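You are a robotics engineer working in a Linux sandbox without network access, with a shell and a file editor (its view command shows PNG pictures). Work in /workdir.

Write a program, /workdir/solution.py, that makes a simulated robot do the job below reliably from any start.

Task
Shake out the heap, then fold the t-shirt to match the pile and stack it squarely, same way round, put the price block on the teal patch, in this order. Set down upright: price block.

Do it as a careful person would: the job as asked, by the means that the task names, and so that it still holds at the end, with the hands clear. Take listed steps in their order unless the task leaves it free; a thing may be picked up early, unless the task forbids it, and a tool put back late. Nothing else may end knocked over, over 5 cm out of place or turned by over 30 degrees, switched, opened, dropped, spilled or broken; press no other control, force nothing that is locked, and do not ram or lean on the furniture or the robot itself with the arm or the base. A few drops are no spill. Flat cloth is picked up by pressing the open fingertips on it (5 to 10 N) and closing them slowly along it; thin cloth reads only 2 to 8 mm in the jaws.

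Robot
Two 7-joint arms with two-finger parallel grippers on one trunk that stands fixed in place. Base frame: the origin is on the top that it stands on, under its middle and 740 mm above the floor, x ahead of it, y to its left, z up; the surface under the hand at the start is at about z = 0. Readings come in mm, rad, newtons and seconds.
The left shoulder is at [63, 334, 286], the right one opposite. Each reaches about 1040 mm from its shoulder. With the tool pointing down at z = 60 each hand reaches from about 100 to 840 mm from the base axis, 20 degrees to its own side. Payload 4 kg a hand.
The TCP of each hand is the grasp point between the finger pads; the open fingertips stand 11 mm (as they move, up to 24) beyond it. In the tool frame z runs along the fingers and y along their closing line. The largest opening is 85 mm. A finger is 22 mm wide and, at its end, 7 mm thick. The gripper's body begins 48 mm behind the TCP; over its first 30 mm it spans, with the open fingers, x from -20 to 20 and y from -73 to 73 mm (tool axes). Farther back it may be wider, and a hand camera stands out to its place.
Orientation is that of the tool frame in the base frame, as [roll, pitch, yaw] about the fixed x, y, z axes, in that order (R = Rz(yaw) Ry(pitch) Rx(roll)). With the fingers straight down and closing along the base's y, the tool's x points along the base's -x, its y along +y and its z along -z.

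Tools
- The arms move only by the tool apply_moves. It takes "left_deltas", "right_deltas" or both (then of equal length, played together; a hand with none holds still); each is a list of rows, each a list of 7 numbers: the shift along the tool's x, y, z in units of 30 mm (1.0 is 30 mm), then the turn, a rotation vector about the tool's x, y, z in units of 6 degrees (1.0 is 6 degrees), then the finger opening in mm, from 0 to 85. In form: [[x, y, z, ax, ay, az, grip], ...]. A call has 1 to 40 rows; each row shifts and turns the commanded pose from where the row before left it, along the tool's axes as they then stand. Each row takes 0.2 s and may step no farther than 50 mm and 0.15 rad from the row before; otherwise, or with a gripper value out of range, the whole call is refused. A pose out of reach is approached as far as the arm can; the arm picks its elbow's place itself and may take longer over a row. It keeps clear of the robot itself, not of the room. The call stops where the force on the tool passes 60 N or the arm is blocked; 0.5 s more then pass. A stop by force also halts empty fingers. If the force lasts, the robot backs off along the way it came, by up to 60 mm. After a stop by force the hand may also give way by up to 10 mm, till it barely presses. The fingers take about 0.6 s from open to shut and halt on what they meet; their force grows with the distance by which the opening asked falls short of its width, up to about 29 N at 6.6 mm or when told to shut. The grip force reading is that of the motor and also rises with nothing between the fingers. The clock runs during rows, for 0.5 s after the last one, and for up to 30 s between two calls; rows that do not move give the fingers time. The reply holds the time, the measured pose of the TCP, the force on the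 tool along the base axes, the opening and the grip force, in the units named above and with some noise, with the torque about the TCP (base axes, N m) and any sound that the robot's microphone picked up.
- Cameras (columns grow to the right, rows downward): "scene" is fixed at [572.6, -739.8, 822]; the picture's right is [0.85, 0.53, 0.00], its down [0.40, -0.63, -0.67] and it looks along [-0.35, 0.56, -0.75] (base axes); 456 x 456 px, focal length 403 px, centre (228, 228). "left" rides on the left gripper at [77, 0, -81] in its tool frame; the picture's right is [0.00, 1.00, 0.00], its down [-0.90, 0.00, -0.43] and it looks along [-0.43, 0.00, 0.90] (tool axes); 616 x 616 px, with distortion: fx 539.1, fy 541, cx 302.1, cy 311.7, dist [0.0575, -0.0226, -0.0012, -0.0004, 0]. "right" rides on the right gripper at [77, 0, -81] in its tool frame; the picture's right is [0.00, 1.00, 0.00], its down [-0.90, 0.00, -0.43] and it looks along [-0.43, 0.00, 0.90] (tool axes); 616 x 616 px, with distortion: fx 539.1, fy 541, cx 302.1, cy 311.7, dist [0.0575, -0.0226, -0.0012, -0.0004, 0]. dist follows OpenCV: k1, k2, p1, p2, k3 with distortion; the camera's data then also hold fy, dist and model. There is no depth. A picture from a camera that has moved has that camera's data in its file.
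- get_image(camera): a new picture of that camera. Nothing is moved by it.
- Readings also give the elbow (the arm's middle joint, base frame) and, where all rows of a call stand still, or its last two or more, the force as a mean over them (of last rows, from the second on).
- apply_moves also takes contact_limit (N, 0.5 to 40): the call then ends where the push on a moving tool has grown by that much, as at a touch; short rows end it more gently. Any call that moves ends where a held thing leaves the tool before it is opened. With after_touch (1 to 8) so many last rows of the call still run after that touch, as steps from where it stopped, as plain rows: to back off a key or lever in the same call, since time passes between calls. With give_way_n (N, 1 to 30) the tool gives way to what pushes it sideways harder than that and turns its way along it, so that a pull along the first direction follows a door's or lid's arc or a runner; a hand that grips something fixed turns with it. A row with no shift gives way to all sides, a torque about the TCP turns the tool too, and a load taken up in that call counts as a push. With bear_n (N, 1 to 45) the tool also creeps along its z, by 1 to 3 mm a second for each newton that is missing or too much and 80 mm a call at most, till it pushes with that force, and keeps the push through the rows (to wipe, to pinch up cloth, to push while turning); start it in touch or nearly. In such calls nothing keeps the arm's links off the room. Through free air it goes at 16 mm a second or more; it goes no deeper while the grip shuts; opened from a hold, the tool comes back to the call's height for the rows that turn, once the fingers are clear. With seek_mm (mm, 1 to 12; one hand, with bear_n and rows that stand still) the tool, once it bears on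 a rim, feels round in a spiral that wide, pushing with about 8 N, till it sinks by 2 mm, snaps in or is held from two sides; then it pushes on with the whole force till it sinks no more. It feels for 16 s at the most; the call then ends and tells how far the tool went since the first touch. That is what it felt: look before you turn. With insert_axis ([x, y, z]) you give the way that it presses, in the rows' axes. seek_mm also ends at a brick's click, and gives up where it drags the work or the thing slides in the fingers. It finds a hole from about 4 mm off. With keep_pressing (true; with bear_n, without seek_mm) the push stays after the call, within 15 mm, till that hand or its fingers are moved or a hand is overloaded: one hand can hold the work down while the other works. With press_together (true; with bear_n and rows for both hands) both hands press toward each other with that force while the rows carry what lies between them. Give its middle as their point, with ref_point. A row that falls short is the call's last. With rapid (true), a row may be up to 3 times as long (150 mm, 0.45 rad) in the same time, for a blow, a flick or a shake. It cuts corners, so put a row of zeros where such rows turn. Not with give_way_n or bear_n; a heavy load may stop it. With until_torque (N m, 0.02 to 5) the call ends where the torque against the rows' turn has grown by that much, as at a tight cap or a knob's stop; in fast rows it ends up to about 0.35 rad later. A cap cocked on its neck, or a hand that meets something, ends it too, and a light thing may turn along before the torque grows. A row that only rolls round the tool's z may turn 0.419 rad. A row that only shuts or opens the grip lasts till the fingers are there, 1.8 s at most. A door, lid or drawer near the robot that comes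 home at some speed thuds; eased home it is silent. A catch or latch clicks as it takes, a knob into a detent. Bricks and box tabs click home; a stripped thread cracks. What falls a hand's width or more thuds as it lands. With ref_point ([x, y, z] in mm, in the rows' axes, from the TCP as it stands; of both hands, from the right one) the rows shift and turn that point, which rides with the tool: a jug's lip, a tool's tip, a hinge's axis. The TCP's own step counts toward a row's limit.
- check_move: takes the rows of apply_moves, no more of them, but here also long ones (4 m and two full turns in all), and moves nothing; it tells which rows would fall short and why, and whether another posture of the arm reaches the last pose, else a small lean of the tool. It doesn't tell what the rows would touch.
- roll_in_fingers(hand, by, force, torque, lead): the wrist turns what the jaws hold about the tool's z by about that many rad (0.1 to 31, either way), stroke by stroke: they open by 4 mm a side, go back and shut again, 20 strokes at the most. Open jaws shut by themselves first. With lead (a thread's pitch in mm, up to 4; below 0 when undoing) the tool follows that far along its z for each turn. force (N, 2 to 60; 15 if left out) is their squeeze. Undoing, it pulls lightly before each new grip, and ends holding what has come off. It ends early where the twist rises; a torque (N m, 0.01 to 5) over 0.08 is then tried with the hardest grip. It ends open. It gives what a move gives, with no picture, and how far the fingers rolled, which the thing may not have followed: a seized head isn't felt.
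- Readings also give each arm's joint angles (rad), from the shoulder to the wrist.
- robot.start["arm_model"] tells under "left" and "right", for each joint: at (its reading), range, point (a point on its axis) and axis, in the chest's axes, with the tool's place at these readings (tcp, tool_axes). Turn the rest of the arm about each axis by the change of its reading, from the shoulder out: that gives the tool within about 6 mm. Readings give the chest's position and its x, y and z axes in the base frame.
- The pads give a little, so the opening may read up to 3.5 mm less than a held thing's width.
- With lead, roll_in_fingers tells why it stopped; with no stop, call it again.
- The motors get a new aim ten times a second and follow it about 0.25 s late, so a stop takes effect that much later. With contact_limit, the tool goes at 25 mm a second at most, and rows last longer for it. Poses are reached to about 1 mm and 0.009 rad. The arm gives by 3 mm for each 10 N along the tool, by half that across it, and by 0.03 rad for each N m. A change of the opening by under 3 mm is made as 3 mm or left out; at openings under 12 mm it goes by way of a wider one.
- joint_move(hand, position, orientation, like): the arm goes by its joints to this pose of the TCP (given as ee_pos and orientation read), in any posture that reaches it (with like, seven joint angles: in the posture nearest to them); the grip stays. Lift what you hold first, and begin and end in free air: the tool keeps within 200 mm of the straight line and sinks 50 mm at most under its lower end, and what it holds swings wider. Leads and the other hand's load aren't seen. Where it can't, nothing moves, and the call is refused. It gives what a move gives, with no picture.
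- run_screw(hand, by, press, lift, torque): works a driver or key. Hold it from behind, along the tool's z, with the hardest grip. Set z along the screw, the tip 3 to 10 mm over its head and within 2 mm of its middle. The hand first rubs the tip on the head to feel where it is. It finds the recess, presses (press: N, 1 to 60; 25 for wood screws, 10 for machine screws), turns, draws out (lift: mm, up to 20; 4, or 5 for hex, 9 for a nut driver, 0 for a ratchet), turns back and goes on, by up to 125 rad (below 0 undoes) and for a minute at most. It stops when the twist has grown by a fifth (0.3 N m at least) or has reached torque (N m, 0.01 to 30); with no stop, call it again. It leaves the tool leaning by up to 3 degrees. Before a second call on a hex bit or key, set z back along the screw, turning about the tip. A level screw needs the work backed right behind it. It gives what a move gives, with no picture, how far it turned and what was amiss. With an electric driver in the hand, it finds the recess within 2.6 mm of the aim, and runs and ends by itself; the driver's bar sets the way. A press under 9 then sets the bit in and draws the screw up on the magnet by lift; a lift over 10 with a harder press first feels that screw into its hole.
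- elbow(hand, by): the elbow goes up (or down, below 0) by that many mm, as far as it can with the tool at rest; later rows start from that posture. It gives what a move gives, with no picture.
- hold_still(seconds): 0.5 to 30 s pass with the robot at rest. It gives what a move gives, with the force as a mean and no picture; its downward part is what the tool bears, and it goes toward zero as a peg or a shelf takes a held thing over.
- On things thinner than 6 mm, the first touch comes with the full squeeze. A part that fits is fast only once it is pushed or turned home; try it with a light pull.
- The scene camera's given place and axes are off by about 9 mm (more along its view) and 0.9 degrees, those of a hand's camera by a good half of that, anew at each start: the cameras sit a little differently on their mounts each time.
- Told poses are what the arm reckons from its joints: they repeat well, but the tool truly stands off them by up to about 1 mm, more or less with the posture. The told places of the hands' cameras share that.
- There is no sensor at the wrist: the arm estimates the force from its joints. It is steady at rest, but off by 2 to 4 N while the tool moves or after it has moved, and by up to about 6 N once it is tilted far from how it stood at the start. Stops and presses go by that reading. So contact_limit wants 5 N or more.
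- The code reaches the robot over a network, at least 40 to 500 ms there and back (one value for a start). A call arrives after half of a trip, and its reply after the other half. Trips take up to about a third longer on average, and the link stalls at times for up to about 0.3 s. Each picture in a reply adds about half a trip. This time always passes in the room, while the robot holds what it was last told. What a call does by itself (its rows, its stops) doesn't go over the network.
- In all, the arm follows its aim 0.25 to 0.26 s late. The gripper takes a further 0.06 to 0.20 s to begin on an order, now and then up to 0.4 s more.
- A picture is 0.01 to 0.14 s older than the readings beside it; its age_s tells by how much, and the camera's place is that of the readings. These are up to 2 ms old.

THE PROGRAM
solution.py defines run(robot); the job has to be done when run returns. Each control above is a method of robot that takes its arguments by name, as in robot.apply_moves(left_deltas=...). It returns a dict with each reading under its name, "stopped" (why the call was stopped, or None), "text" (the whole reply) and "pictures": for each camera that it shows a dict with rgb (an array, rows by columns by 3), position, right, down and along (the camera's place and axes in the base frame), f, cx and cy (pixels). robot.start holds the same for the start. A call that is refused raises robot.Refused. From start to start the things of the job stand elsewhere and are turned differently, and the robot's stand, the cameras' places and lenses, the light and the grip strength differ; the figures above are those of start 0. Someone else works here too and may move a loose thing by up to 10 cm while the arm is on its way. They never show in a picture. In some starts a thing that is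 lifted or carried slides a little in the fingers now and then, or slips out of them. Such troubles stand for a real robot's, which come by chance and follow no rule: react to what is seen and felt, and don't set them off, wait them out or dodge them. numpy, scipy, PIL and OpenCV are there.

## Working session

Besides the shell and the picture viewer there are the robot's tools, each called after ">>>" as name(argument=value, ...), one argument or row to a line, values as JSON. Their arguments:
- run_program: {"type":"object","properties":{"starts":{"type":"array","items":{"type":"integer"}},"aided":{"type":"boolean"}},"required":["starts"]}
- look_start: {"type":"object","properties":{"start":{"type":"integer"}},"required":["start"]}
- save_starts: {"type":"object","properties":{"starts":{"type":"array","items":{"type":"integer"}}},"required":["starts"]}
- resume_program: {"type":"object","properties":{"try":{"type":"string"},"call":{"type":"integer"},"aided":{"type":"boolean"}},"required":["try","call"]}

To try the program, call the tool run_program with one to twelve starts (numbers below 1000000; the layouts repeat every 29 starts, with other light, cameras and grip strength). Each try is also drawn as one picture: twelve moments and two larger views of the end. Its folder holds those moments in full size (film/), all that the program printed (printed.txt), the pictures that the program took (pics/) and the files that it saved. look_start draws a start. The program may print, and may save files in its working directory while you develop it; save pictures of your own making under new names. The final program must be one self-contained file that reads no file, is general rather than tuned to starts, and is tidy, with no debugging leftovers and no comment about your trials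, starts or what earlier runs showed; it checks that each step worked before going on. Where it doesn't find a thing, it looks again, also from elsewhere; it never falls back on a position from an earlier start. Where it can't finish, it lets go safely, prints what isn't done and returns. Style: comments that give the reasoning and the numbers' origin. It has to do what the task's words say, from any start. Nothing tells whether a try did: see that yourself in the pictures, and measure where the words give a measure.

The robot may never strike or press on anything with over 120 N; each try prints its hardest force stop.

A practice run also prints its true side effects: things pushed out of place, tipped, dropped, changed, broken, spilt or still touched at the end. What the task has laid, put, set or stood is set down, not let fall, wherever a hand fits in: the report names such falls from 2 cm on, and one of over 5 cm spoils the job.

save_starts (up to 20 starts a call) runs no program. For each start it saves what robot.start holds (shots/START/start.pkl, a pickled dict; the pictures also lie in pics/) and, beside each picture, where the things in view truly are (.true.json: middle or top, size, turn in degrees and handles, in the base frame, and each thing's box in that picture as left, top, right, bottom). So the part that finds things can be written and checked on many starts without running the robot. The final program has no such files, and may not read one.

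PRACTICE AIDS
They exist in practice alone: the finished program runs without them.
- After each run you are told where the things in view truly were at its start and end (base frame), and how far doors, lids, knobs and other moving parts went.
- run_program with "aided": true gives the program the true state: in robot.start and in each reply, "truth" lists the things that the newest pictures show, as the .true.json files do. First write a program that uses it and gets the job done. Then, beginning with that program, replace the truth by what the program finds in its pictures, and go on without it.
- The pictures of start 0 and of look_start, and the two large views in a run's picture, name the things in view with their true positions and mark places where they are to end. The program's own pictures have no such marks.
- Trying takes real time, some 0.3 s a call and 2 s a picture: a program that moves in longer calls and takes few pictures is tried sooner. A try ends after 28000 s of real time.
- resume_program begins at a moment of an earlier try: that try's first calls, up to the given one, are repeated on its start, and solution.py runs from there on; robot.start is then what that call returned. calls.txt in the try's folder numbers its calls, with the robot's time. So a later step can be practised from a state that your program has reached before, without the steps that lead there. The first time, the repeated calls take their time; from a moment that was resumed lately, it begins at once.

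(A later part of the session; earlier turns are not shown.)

View /workdir/tmp/m.png

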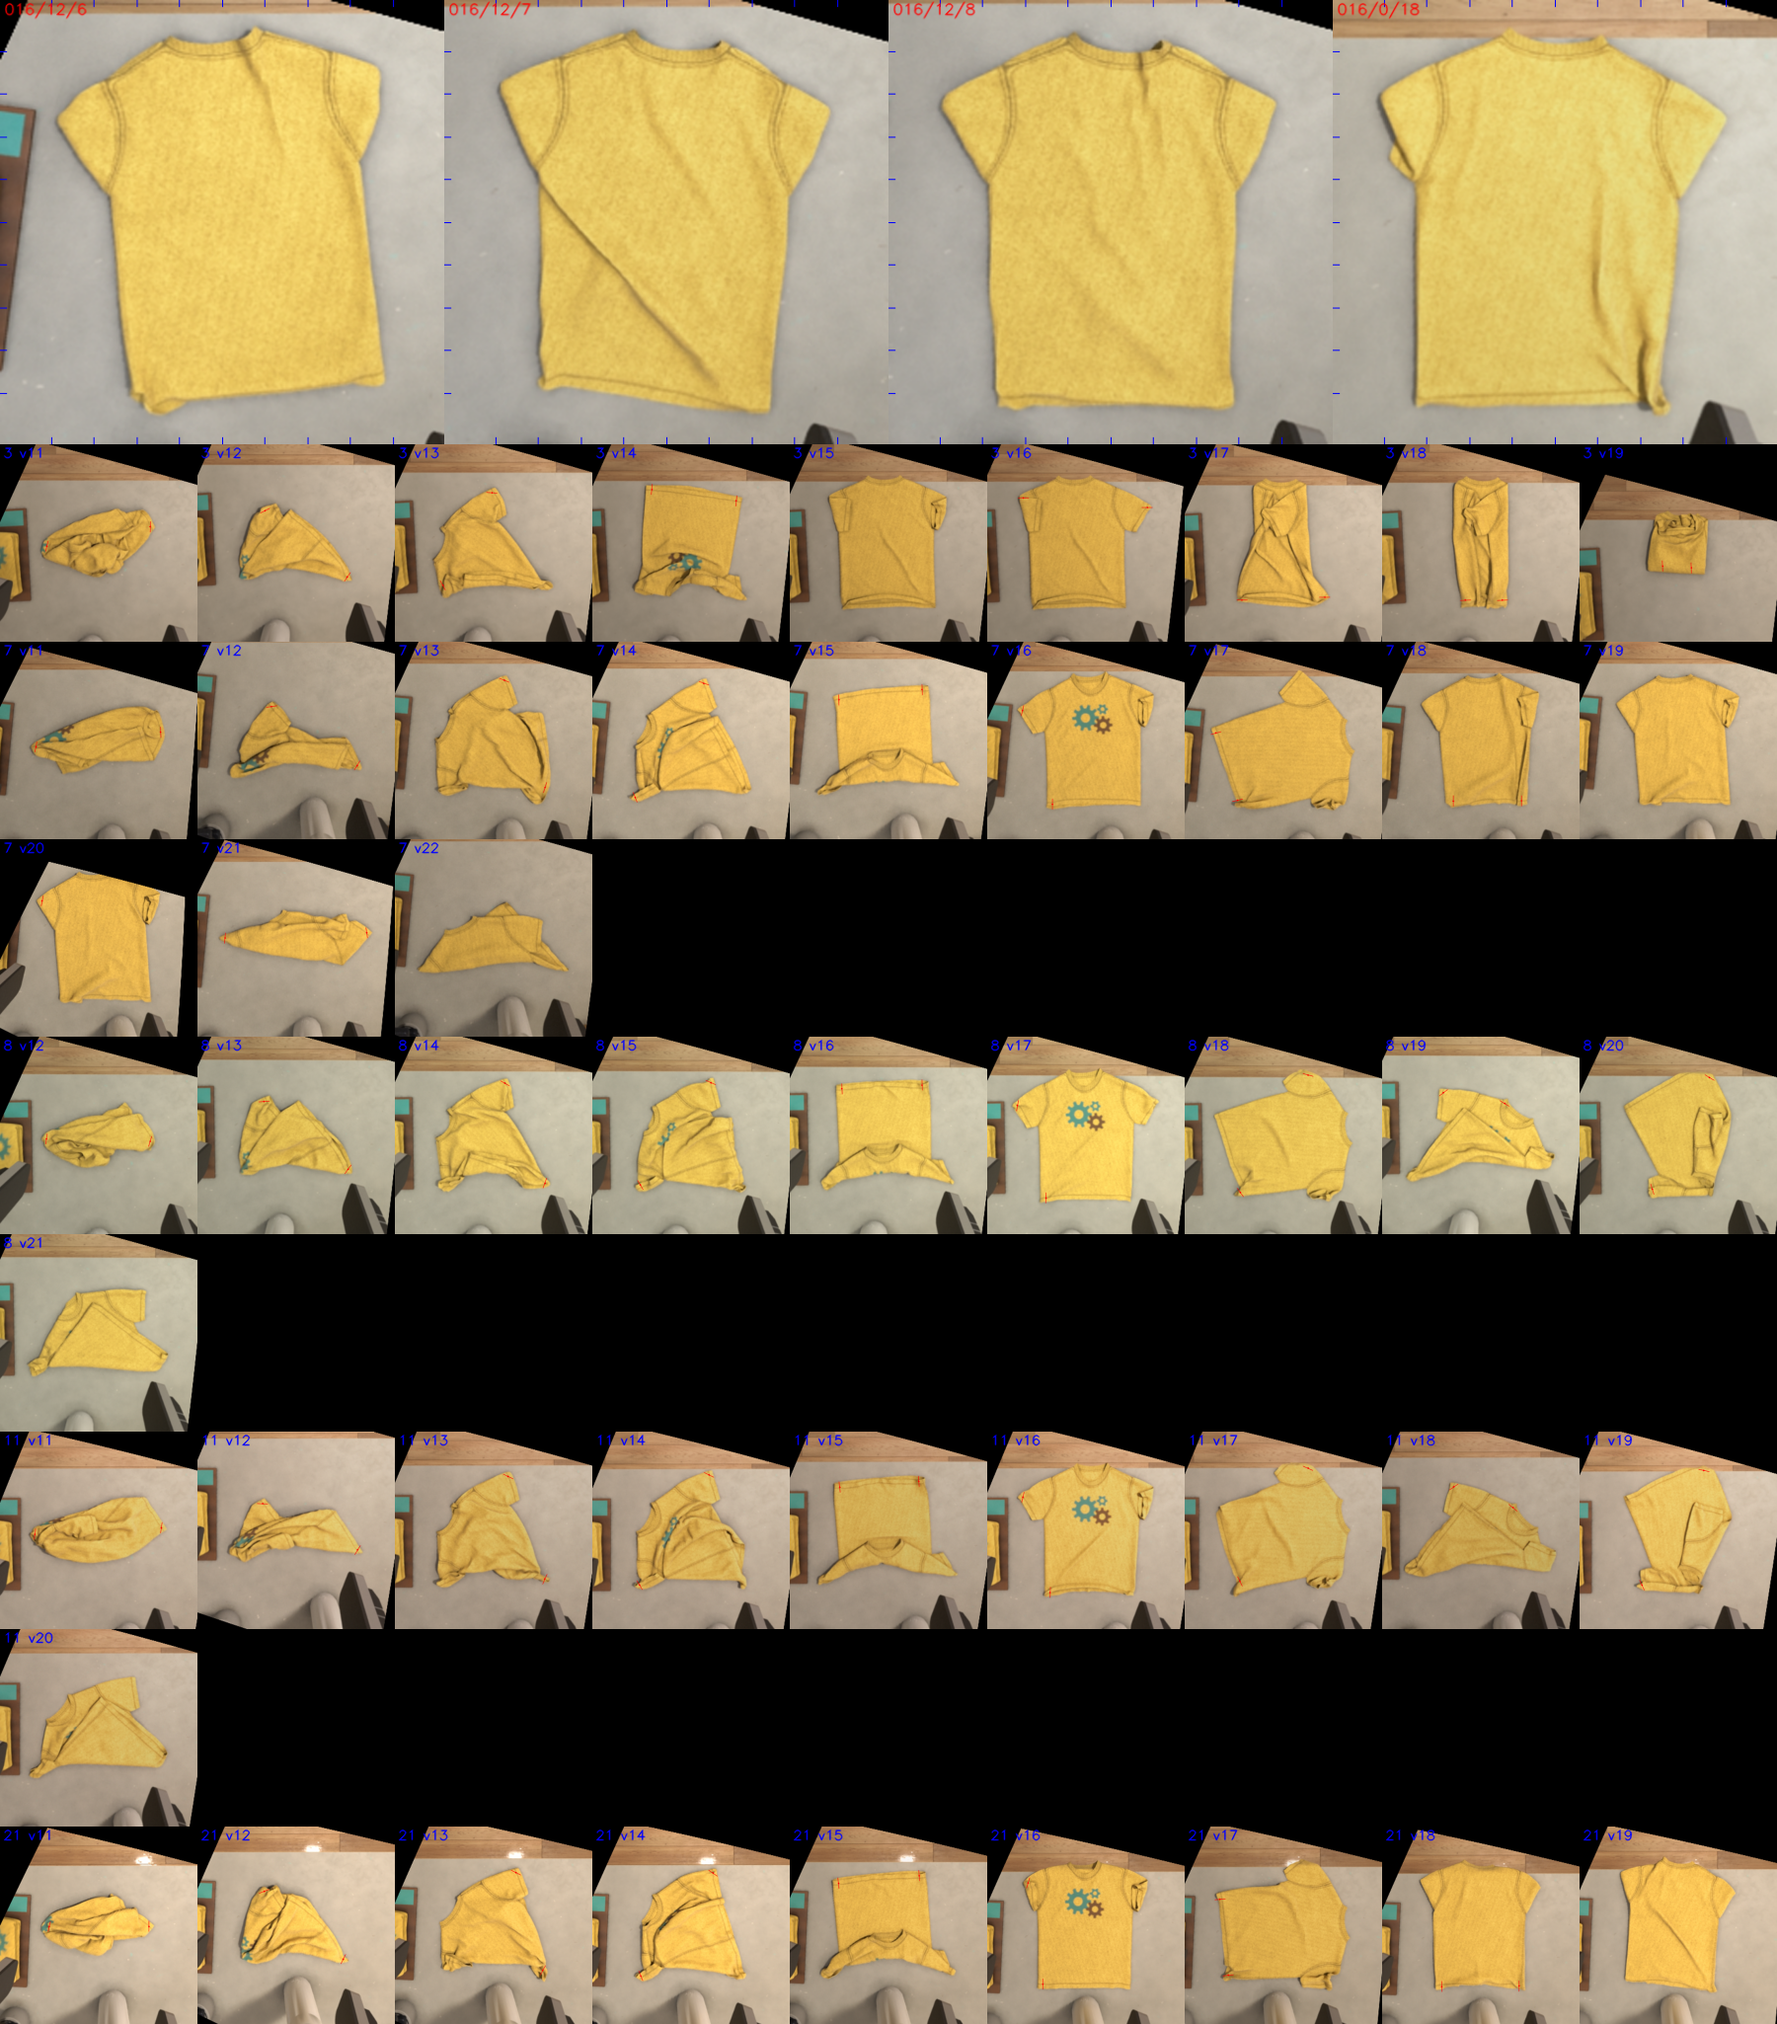

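```bash
cd /workdir; ls dev/old; for f in dev/e[5-9].py dev/e10.py; do echo "## $f"; head -12 $f | cut -c1-200; done; grep -n -A32 "def fold_side" runs/013_start1/solution.py | head -70; grep -n -A26 "def fold_sides" runs/014_start1/solution.py | head -50
```

```text
p0_head.py
p1_motion.py
p2_vision.py
p2b_015.py
p2b_things.py
p3_015.py
p3_job.py
p4_015.py
p4_fold.py
p5_run.py
## dev/e5.py
def run(robot):
    r=Proxy(robot); arms=Arms(r)
    arms.to({'left':view_pose('left',(350,80),620,130),'right':view_pose('right',(330,-520),620,150)},85).play()
    r.get_image(camera='left'); t=r.truth
    r.get_image(camera='right')
    th=lambda n:[x for x in t+robot.start['truth'] if n in x['name']][0]
    p=th('folded'); b=th('block')
    arms.to({'left':view_pose('left',(*p['centre'][:2],48),450,130)}).play(); r.get_image(camera='left')
    arms.to({'left':view_pose('left',(*b['centre'][:2],34),280,th('teal')['yaw']+90)}).play(); r.get_image(camera='left')
## dev/e6.py
def run(robot):
    r=Proxy(robot); job=Job(r)
    job.survey()
    T={t['name']:t for t in robot.start['truth'][::-1]}
    print('mount',np.round(job.mount['left'],1),np.round(job.mount['right'],1),'pile',I(job.pile[0]),round(bearing(job.pile[1]),1),I(job.pile[2:]),'spot',I(job.spot),'edge',job.edge)
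    shape,view=job.find_shirt(); p,o=job.heap_tip(shape)
    print('tip',I(p),I([bearing(o)]))
    print('R patch',find_patch(job.look('right',job.pile[0]+120*job.pile[1],680,6))[0].round(1))
    job.set_block()
## dev/e7.py
VAR={0:(1,0,-1),2:(1,1,1),3:(0,0,1),4:(1,0,1),5:(0,1,-1),7:(1,1,-1),8:(1,0,-1),11:(0,0,-1),1:(1,0,1),12:(1,1,1),21:(1,0,-1),24:(0,1,1)}
def run(robot):
    r=Proxy(robot); job=DevJob(r); edge,pressed,end=VAR.get(start_id(robot),(1,0,-1))
    print('edge',edge,'pressed',pressed,'end',end)
    job.spread=functools.partial(job.spread,over_edge=edge,pressed=pressed)
    job.turn_over=functools.partial(job.turn_over,pressed=pressed)
    try:
        job.survey(); _pk.dump(job.state(),open('state.pkl','wb'))
        log('   == pile',I(job.pile[0]),round(bearing(job.pile[1]),1),I(job.pile[2:]),'spot',I(job.spot),'edge',job.edge)
        for _ in range(3):
            try:
                body=job.shake_out(); break
## dev/e8.py
# style, brush, hem_first, end
VAR={0:('W',1,0,-1),2:('W',1,0,1),3:('P',1,1,1),4:('W',0,1,1),5:('P',0,0,-1),7:('W',1,1,-1),8:('P',1,0,1),11:('P',1,1,-1),1:('W',1,1,1),12:('W',0,0,-1),21:('P',0,0,1),24:('W',1,0,1)}
class DevJob2(DevJob):
    def check_hold(s,hands):
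        import sys
        if sys._getframe(1).f_code.co_name=='stack': s.scene('hanging')
        super().check_hold(hands)
    def shake(s,hands):
        Job.shake(s,hands)
        if len(hands)==2 and abs(np.linalg.norm(s.held_at('left')-s.held_at('right'))-280)<40: s.scene('shaken')
def run(robot):
    r=Proxy(robot); job=DevJob2(r); job.limit=3300; job.slack=34.
## dev/e9.py
K='brush mid shift slack land fix v1 grip drag wipe'.split()
A,B,C,D=(14,50,'x'),(24,36,'x'),(20,36,'y'),(28,50,'x')
P,Q=(10,0),(15,22)
VAR={0:(9,0,20,15,P,0,'x',A,20,0), 2:(12,1,0,15,P,0,'y',B,20,25), 3:(9,1,20,15,Q,0,'x',C,0,0), 4:(12,0,35,15,Q,0,'y',D,20,25),
     5:(9,0,35,15,P,0,'y',B,40,0), 7:(12,0,0,15,P,1,'y',A,0,25), 8:(9,1,35,15,P,0,'x',D,40,0), 11:(12,0,20,15,Q,0,'y',C,40,25),
     1:(9,1,20,15,P,0,'y',B,0,0), 12:(12,0,20,15,P,1,'x',C,20,0), 21:(9,0,0,15,Q,1,'y',D,0,25), 24:(12,1,20,15,P,0,'x',A,40,25)}
class DevJob2(DevJob):
    def check_hold(s,hands):
        import sys
        if sys._getframe(1).f_code.co_name=='stack': s.scene('hanging')
        super().check_hold(hands)
    def shake(s,hands): Job.shake(s,hands)
## dev/e10.py
K='shift slack land hem top grip twist taut'.split()
A,E=(14,50),(18,60)
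P,Q=(14,0),(24,20)
VAR={0:(0,0,P,80,405,A,(0,25),0), 2:(-12,0,Q,72,405,E,(25,0),3), 3:(0,-14,Q,80,390,A,(-25,0),3), 4:(-12,-14,P,72,390,A,(-25,0),0),
     5:(0,-14,P,72,405,E,(25,-25),0), 7:(-12,0,Q,80,390,A,(-25,25),0), 8:(0,0,Q,72,390,E,(0,25),3), 11:(-12,-14,P,80,405,A,(25,0),3),
     1:(0,-14,Q,72,405,A,(0,-25),3), 12:(0,0,P,72,390,A,(25,0),0), 21:(-12,0,P,80,390,E,(0,-25),0), 24:(-12,-14,Q,80,405,E,(0,25),0)}
class DevJob2(DevJob):
    def check_hold(s,hands):
        import sys
        if sys._getframe(1).f_code.co_name=='lay_on_pile': s.scene('hanging')
        super().check_hold(hands)
    def shake(s,hands): Job.shake(s,hands)
1003:    def fold_sides(self, body):
1004-        """Fold each sleeve and each hem corner onto the back, to the pile's width."""
1005-        shape, line = body.shape, self.pile[3] / 2 + 3
1006-        if self.brush:
1007-            flopped = [side for side in (1, -1) if (side * body.own(outline(shape))[:, 1]).max() < 222]
1008-            for side in flopped:
1009-                self.brush_out(body, side)
1010-            if flopped:
1011-                shape, _ = self.find_shirt()
1012-        for fold in (self.fold_corner, self.fold_sleeve) if self.hem_first else (self.fold_sleeve, self.fold_corner):
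1013-            for side in (1, -1):
1014-                fold(body, shape, side, line - 5 * (fold == self.fold_corner))
1015-            shape, _ = self.find_shirt()
1016-        return shape
1017-
1018-    @staticmethod
1019-    def end_grips(body, shape, end, inset):
1020-        """Grips near the corners of the far (1) or near (-1) edge."""
1021-        up, across = body.own(outline(shape)).T
1022-        behind = (end * up).max() - end * up
1023-        sides = across[(behind > 35) & (behind < 70)]
1024-        centre, half = (sides.max() + sides.min()) / 2, max(np.ptp(sides) / 2 - 24, 62)
1025-        grips = {}
1026-        for hand, lane in zip(HANDS, (centre + half, centre - half)):
1027-            edge = (end * up)[np.abs(across - lane) < 6]
1028-            if not len(edge):
1029-                raise Trouble("the folded shirt has lost its shape")
1030-            grips[hand] = body.place(end * (edge.max() - inset), lane), body.up
1031-        return grips
1032-
1033-    def on_table(self, grips, opening):
1034-        """The grips moved back, if need be, till the outer finger has the table under it."""
1035-        return {hand: (point - closing * max(0, point[0] + opening / 2 - self.edge), closing)
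1017:    def fold_sides(self, body):
1018-        """Fold each side onto the back by its sleeve, to the pile's width."""
1019-        flopped = [side for side in (1, -1) if self.flopped(body, self.view, side)]
1020-        for side in flopped:
1021-            self.brush_out(body, side)
1022-        if flopped:
1023-            body = Body(self.find_shirt()[0], body.place(0, 100), body.place(0, -100))
1024-        for side in (1, -1):
1025-            self.fold_sleeve(body, side)
1026-        shape, _ = self.find_shirt()
1027-        if self.opt["fix"]:
1028-            for side in (1, -1):
1029-                self.fold_corner(body, shape, side, self.pile[3] / 2 + 6)
1030-            shape, _ = self.find_shirt()
1031-        return body, shape
1032-
1033-    @staticmethod
1034-    def edges(body, shape, low, high):
1035-        """How far across the left and the right edge lie, between two heights of the body."""
1036-        up, across = body.own(outline(shape)).T
1037-        across = across[(up > low) & (up < high)]
1038-        left, right = across > across.mean() + 40, across < across.mean() - 40
1039-        if not (left.any() and right.any()):
1040-            raise Trouble("the folded shirt has lost its shape")
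1041-        return np.percentile(across[left], 75), np.percentile(across[right], 25)
1042-
1043-    def near_grips(self, body, shape, inset, closing):
```

```bash
cd /workdir; cat dev/t3.py dev/fake.py dev/off.py dev/ids.py | cut -c1-220
```

```text
exec(open('/workdir/dev/fake.py').read())
import time,os
def I(v): return [int(round(float(x))) for x in v]
for s in [int(a) for a in sys.argv[1:]]:
    f,job,H,P,B,A=make(s); t0=time.time(); job.opt=dict(shift=12,slack=8,land=(24,20),hem=20,cwipe=18,v1=os.environ.get('V1','x'),top=398,half=float(os.environ.get('HALF',48)))
    f.times=[]
    job.edge=B['centre'][0]+56; job.edge=524 if job.edge<540 else 570 if job.edge<585 else 624
    job.spot=np.array([max(136,job.edge-405),P['centre'][1]-388])
    if s==10: job.spot,job.edge=np.array([248.,-204]),724
    S=job.spot; X,Y=np.array([1.,0]),np.array([0,1.]); job.shirt_at=S+[210,0]
    if os.environ.get('ALL'):
        step(f,'look',job.look,'right',H['centre'][:2],660); step(f,'look',job.look,'right',H['centre'][:2],480)
        step(f,'cone',job.hang_from,(np.array(H['own_corners'][2][:2]),job.pile[1]))
        step(f,'look',job.look,'right',job.shirt_at,660)
        step(f,'pair',job.spread,(S+[190,215],X),(S+[200,-220],X))
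        step(f,'look',job.look,'right',job.shirt_at,660)
        step(f,'pair2',job.spread,(S+[12,235],X),(S+[300,-110],Y))
        step(f,'look',job.look,'right',job.shirt_at,660)
        step(f,'hem',job.spread,(S+[290,148],heading(-45)),(S+[290,-148],heading(45)),hem=True)
    step(f,'look',job.look,'right',job.shirt_at,660)
    pts=[(0,160),(280,160),(260,205),(330,245),(395,95),(415,55),(400,0)]; pts+= [(u,-v) for u,v in pts[-2::-1]]
    shape=polygon(S+np.array(pts)); body=Body(shape,S+[0,160],S-[0,160])
    strip=polygon(S+np.array([(0,80),(395,88),(435,55),(420,0),(435,-55),(395,-88),(0,-80)]))
    flare=strip|polygon(S+np.array([(0,90),(45,143),(110,85),(110,-85),(45,-143),(0,-90)]))
    pk=strip&(MAP_XY[...,0]>S[0]+205); cur=[flare,strip,pk]
    def fs(*a): job.look('right',job.shirt_at,660); return cur.pop(0) if len(cur)>1 else cur[0],None
    job.find_shirt=fs
    step(f,'sides',job.fold_sides,body,0); cur=[pk]
    step(f,f'across',job.fold_across,body,strip,0)
    step(f,'lookpile',job.look,'left',job.pile[0],440,46); cam=job.arms.pose['left'][:3]+tool_axes(job.arms.pose['left'][3],job.arms.pose['left'][4:])@CAMERA_PLACE
    job.arms.width=lambda h:7
    step(f,f'stack',job.stack,body,pk)
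    step(f,'look',job.look,'left',job.pile[0],440,60); step(f,'off',job.take_off_pile)
    print(s,f'gap {f.mingap:.0f}@{f.gaptag} back {f.minback:.0f}@{f.backtag} cam {I(cam[:2]-job.pile[0])} cpu {time.time()-t0:.0f}',[i for i in dict.fromkeys(f.issues) if 'elbow' not in i])
exec(open('/workdir/dev/off.py').read())
import kin,pickle
class Fake:
    class Refused(Exception): pass
    def __init__(s,st,verbose=False):
        s.j={h:np.array(st[h+'_joint angles']) for h in HANDS}; s.w={h:85. for h in HANDS}; s.t=0; s.n=0; s.issues=[]; s.mingap=999; s.v=verbose
        s.start=s.read(); s.tag=''; s.back=None; s.minback=999
    def read(s):
        r={'stopped':None,'text':''}
        for h in HANDS:
            p,R,pts,_=kin.fk(h,s.j[h]); r[h+'_ee_pos']=p; r[h+'_orientation']=Rotation.from_matrix(R).as_euler('xyz'); r[h+'_elbow']=pts[3]
            r[h+'_gripper_width']=max(s.w[h],3); r[h+'_joint angles']=s.j[h]
        return r
    def gap(s):
        A=[]
        for h in HANDS:
            p,R,pts,_=kin.fk(h,s.j[h]); L=np.vstack([np.linspace(SHOULDER[h]*[1,1,0],SHOULDER[h],6),np.linspace(SHOULDER[h],pts[3],8),np.linspace(pts[3],p-310*R[:,2],7)])
            A.append((np.vstack([L,p+HAND_BALLS[:,:3]@R.T]),np.r_[np.full(len(L),50.),HAND_BALLS[:,3]]))
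            if s.back is not None:
                P,r=A[-1]; b=((P[7:,:2]@s.back[0])-r[7:]).min()-s.back[1]
                if b<s.minback: s.minback=b; s.backtag=s.tag
            P,r=A[-1]; post=(np.hypot(P[:,0],P[:,1])-r).min()-25
            if post<10: s.issues.append(f'{s.tag}:post{h[0]}{post:.0f}')
        (a,ra),(b,rb)=A; return (np.linalg.norm(a[:,None]-b,axis=-1)-ra[:,None]-rb).min()
    def apply_moves(s,**kw):
        s.n+=1; H=[h for h in HANDS if h+'_deltas' in kw]; cur={h:kin.fk(h,s.j[h])[:2] for h in H}
        N=len(kw[H[0]+'_deltas']); assert 1<=N<=40; s.t+=.8
        for i in range(N):
            dt=.2; bad=False
            for h in H:
                d=np.array(kw[h+'_deltas'][i]); p,R=cur[h]; p=p+R@d[:3]*30; R=R@Rotation.from_rotvec(np.radians(d[3:6]*6)).as_matrix(); cur[h]=p,R
                j,e=kin.ik(h,s.j[h],p,R); dt=max(dt,np.abs(j-s.j[h]).max()/1.0); s.j[h]=j; s.w[h]=d[6]
                if e>4: s.issues.append(f'{s.tag}:short {h} {np.round(p)} {np.round(np.degrees(j))}'); bad=True
            s.t+=dt; g=s.gap()
            if g<s.mingap: s.mingap,s.gaptag=g,s.tag
            if bad: break
        if 'bear_n' in kw: s.t+=1.5
        return s.read()
    def joint_move(s,hand,position,orientation,like):
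        s.j[hand],e=kin.ik(hand,like,np.array(position),Rotation.from_euler('xyz',orientation).as_matrix(),its=100); s.t+=5
        if s.tag: s.issues.append(s.tag+':swing')
        return s.read()
    def elbow(s,hand,by):
        p,R,pts,_=kin.fk(hand,s.j[hand]); j=s.j[hand].copy(); s.t+=1.5; s.issues.append(s.tag+':elbow'+hand[0])
        for _ in range(30):
            c=j.copy(); c[2]-=np.clip(c[2],-.1,.1); c,e=kin.ik(hand,c,p,R)
            if e>1: break
            j=c
        s.j[hand]=j; return s.read()
def layout(s):
    T=json.load(open(f'/workdir/shots/{s}/pics/000_scene.true.json'))['things']
    P=max([t for t in T if 'folded' in t['name']],key=lambda t:t['centre'][2]); B=[t for t in T if 'block' in t['name']][0]; A=[t for t in T if 'teal' in t['name']][0]
    return T[0],P,B,A
def make(s):
    f=Fake(pickle.load(open(f'/workdir/shots/{s}/start.pkl','rb'))); job=Job(f); H,P,B,A=layout(s)
    job.pile=(np.array(P['centre'][:2]),heading(P['yaw']-90),220.,182.); job.arms.forward=job.pile[1]
    job.snap=lambda *a:None
    job.arms.swing('left',job.rest('left')); job.arms.swing('right',job.rest('right'))
    f.back=(job.pile[1],min(SHOULDER[h][:2]@job.pile[1] for h in HANDS)-50)
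    return f,job,H,P,B,A
def step(f,tag,fn,*a,**k):
    f.tag=tag; t=f.t
    try: r=fn(*a,**k)
    except Trouble as e: f.issues.append(f'{tag}:TROUBLE {e}'); r=None
    f.times=getattr(f,'times',[])+[f'{tag}{f.t-t:.0f}']; return r
import sys,glob,json; sys.path.insert(0,'/workdir/dev')
exec(''.join(open('/workdir/dev/'+f).read() for f in ['p0_head.py','p1_motion.py','p2_vision.py','p2b_things.py','p3_job.py','p4_fold.py','p5_run.py']))
from vis0 import load
def crop(view,centre,half,marks=(),shape=None,scale=2):
    im=np.clip(view.rgb,0,255).astype(np.uint8)[...,::-1]
    i,j=((np.array(centre)-MAP_CORNER)/CELL).astype(int); h=int(half/CELL)
    im=np.pad(im,((h,h),(h,h),(0,0)))[i:i+2*h,j:j+2*h]; im=cv2.resize(im,None,fx=scale,fy=scale,interpolation=cv2.INTER_CUBIC)
    px=lambda p:tuple(int(v) for v in (((np.array(p[:2])-MAP_CORNER)/CELL-[i-h,j-h]+.5)*scale)[::-1])
    if shape is not None:
        for p in outline(shape): cv2.circle(im,px(p),0,(255,0,0))
    for p,c in marks: cv2.circle(im,px(p),4,c,-1)
    return im[::-1,::-1].copy()
def sheet(ims,cols,out='/workdir/tmp/m.png'):
    H=max(i.shape[0] for i in ims); W=max(i.shape[1] for i in ims)
    M=np.zeros((H*((len(ims)+cols-1)//cols),W*cols,3),np.uint8)
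    for k,i in enumerate(ims): M[H*(k//cols):H*(k//cols)+i.shape[0],W*(k%cols):W*(k%cols)+i.shape[1]]=i
    cv2.imwrite(out,M)
def label(im,t): cv2.putText(im,str(t),(4,14),0,0.5,(0,0,255),1,cv2.LINE_AA); return im
START_IDS={6548: 0, 6557: 1, 12410: 2, 2969: 3, 19029: 4, 22059: 5, 10903: 6, 18113: 7, 5290: 8, 7777: 9, 18175: 10, 17243: 11, 9825: 12, 8211: 13, 17864: 14, 18105: 15, 19127: 16, 12620: 17, 18434: 18, 29537: 19, 6327: 
def start_id(robot): return START_IDS.get(int(round(robot.start["pictures"]["scene"]["position"].sum()*10)),-1)
```

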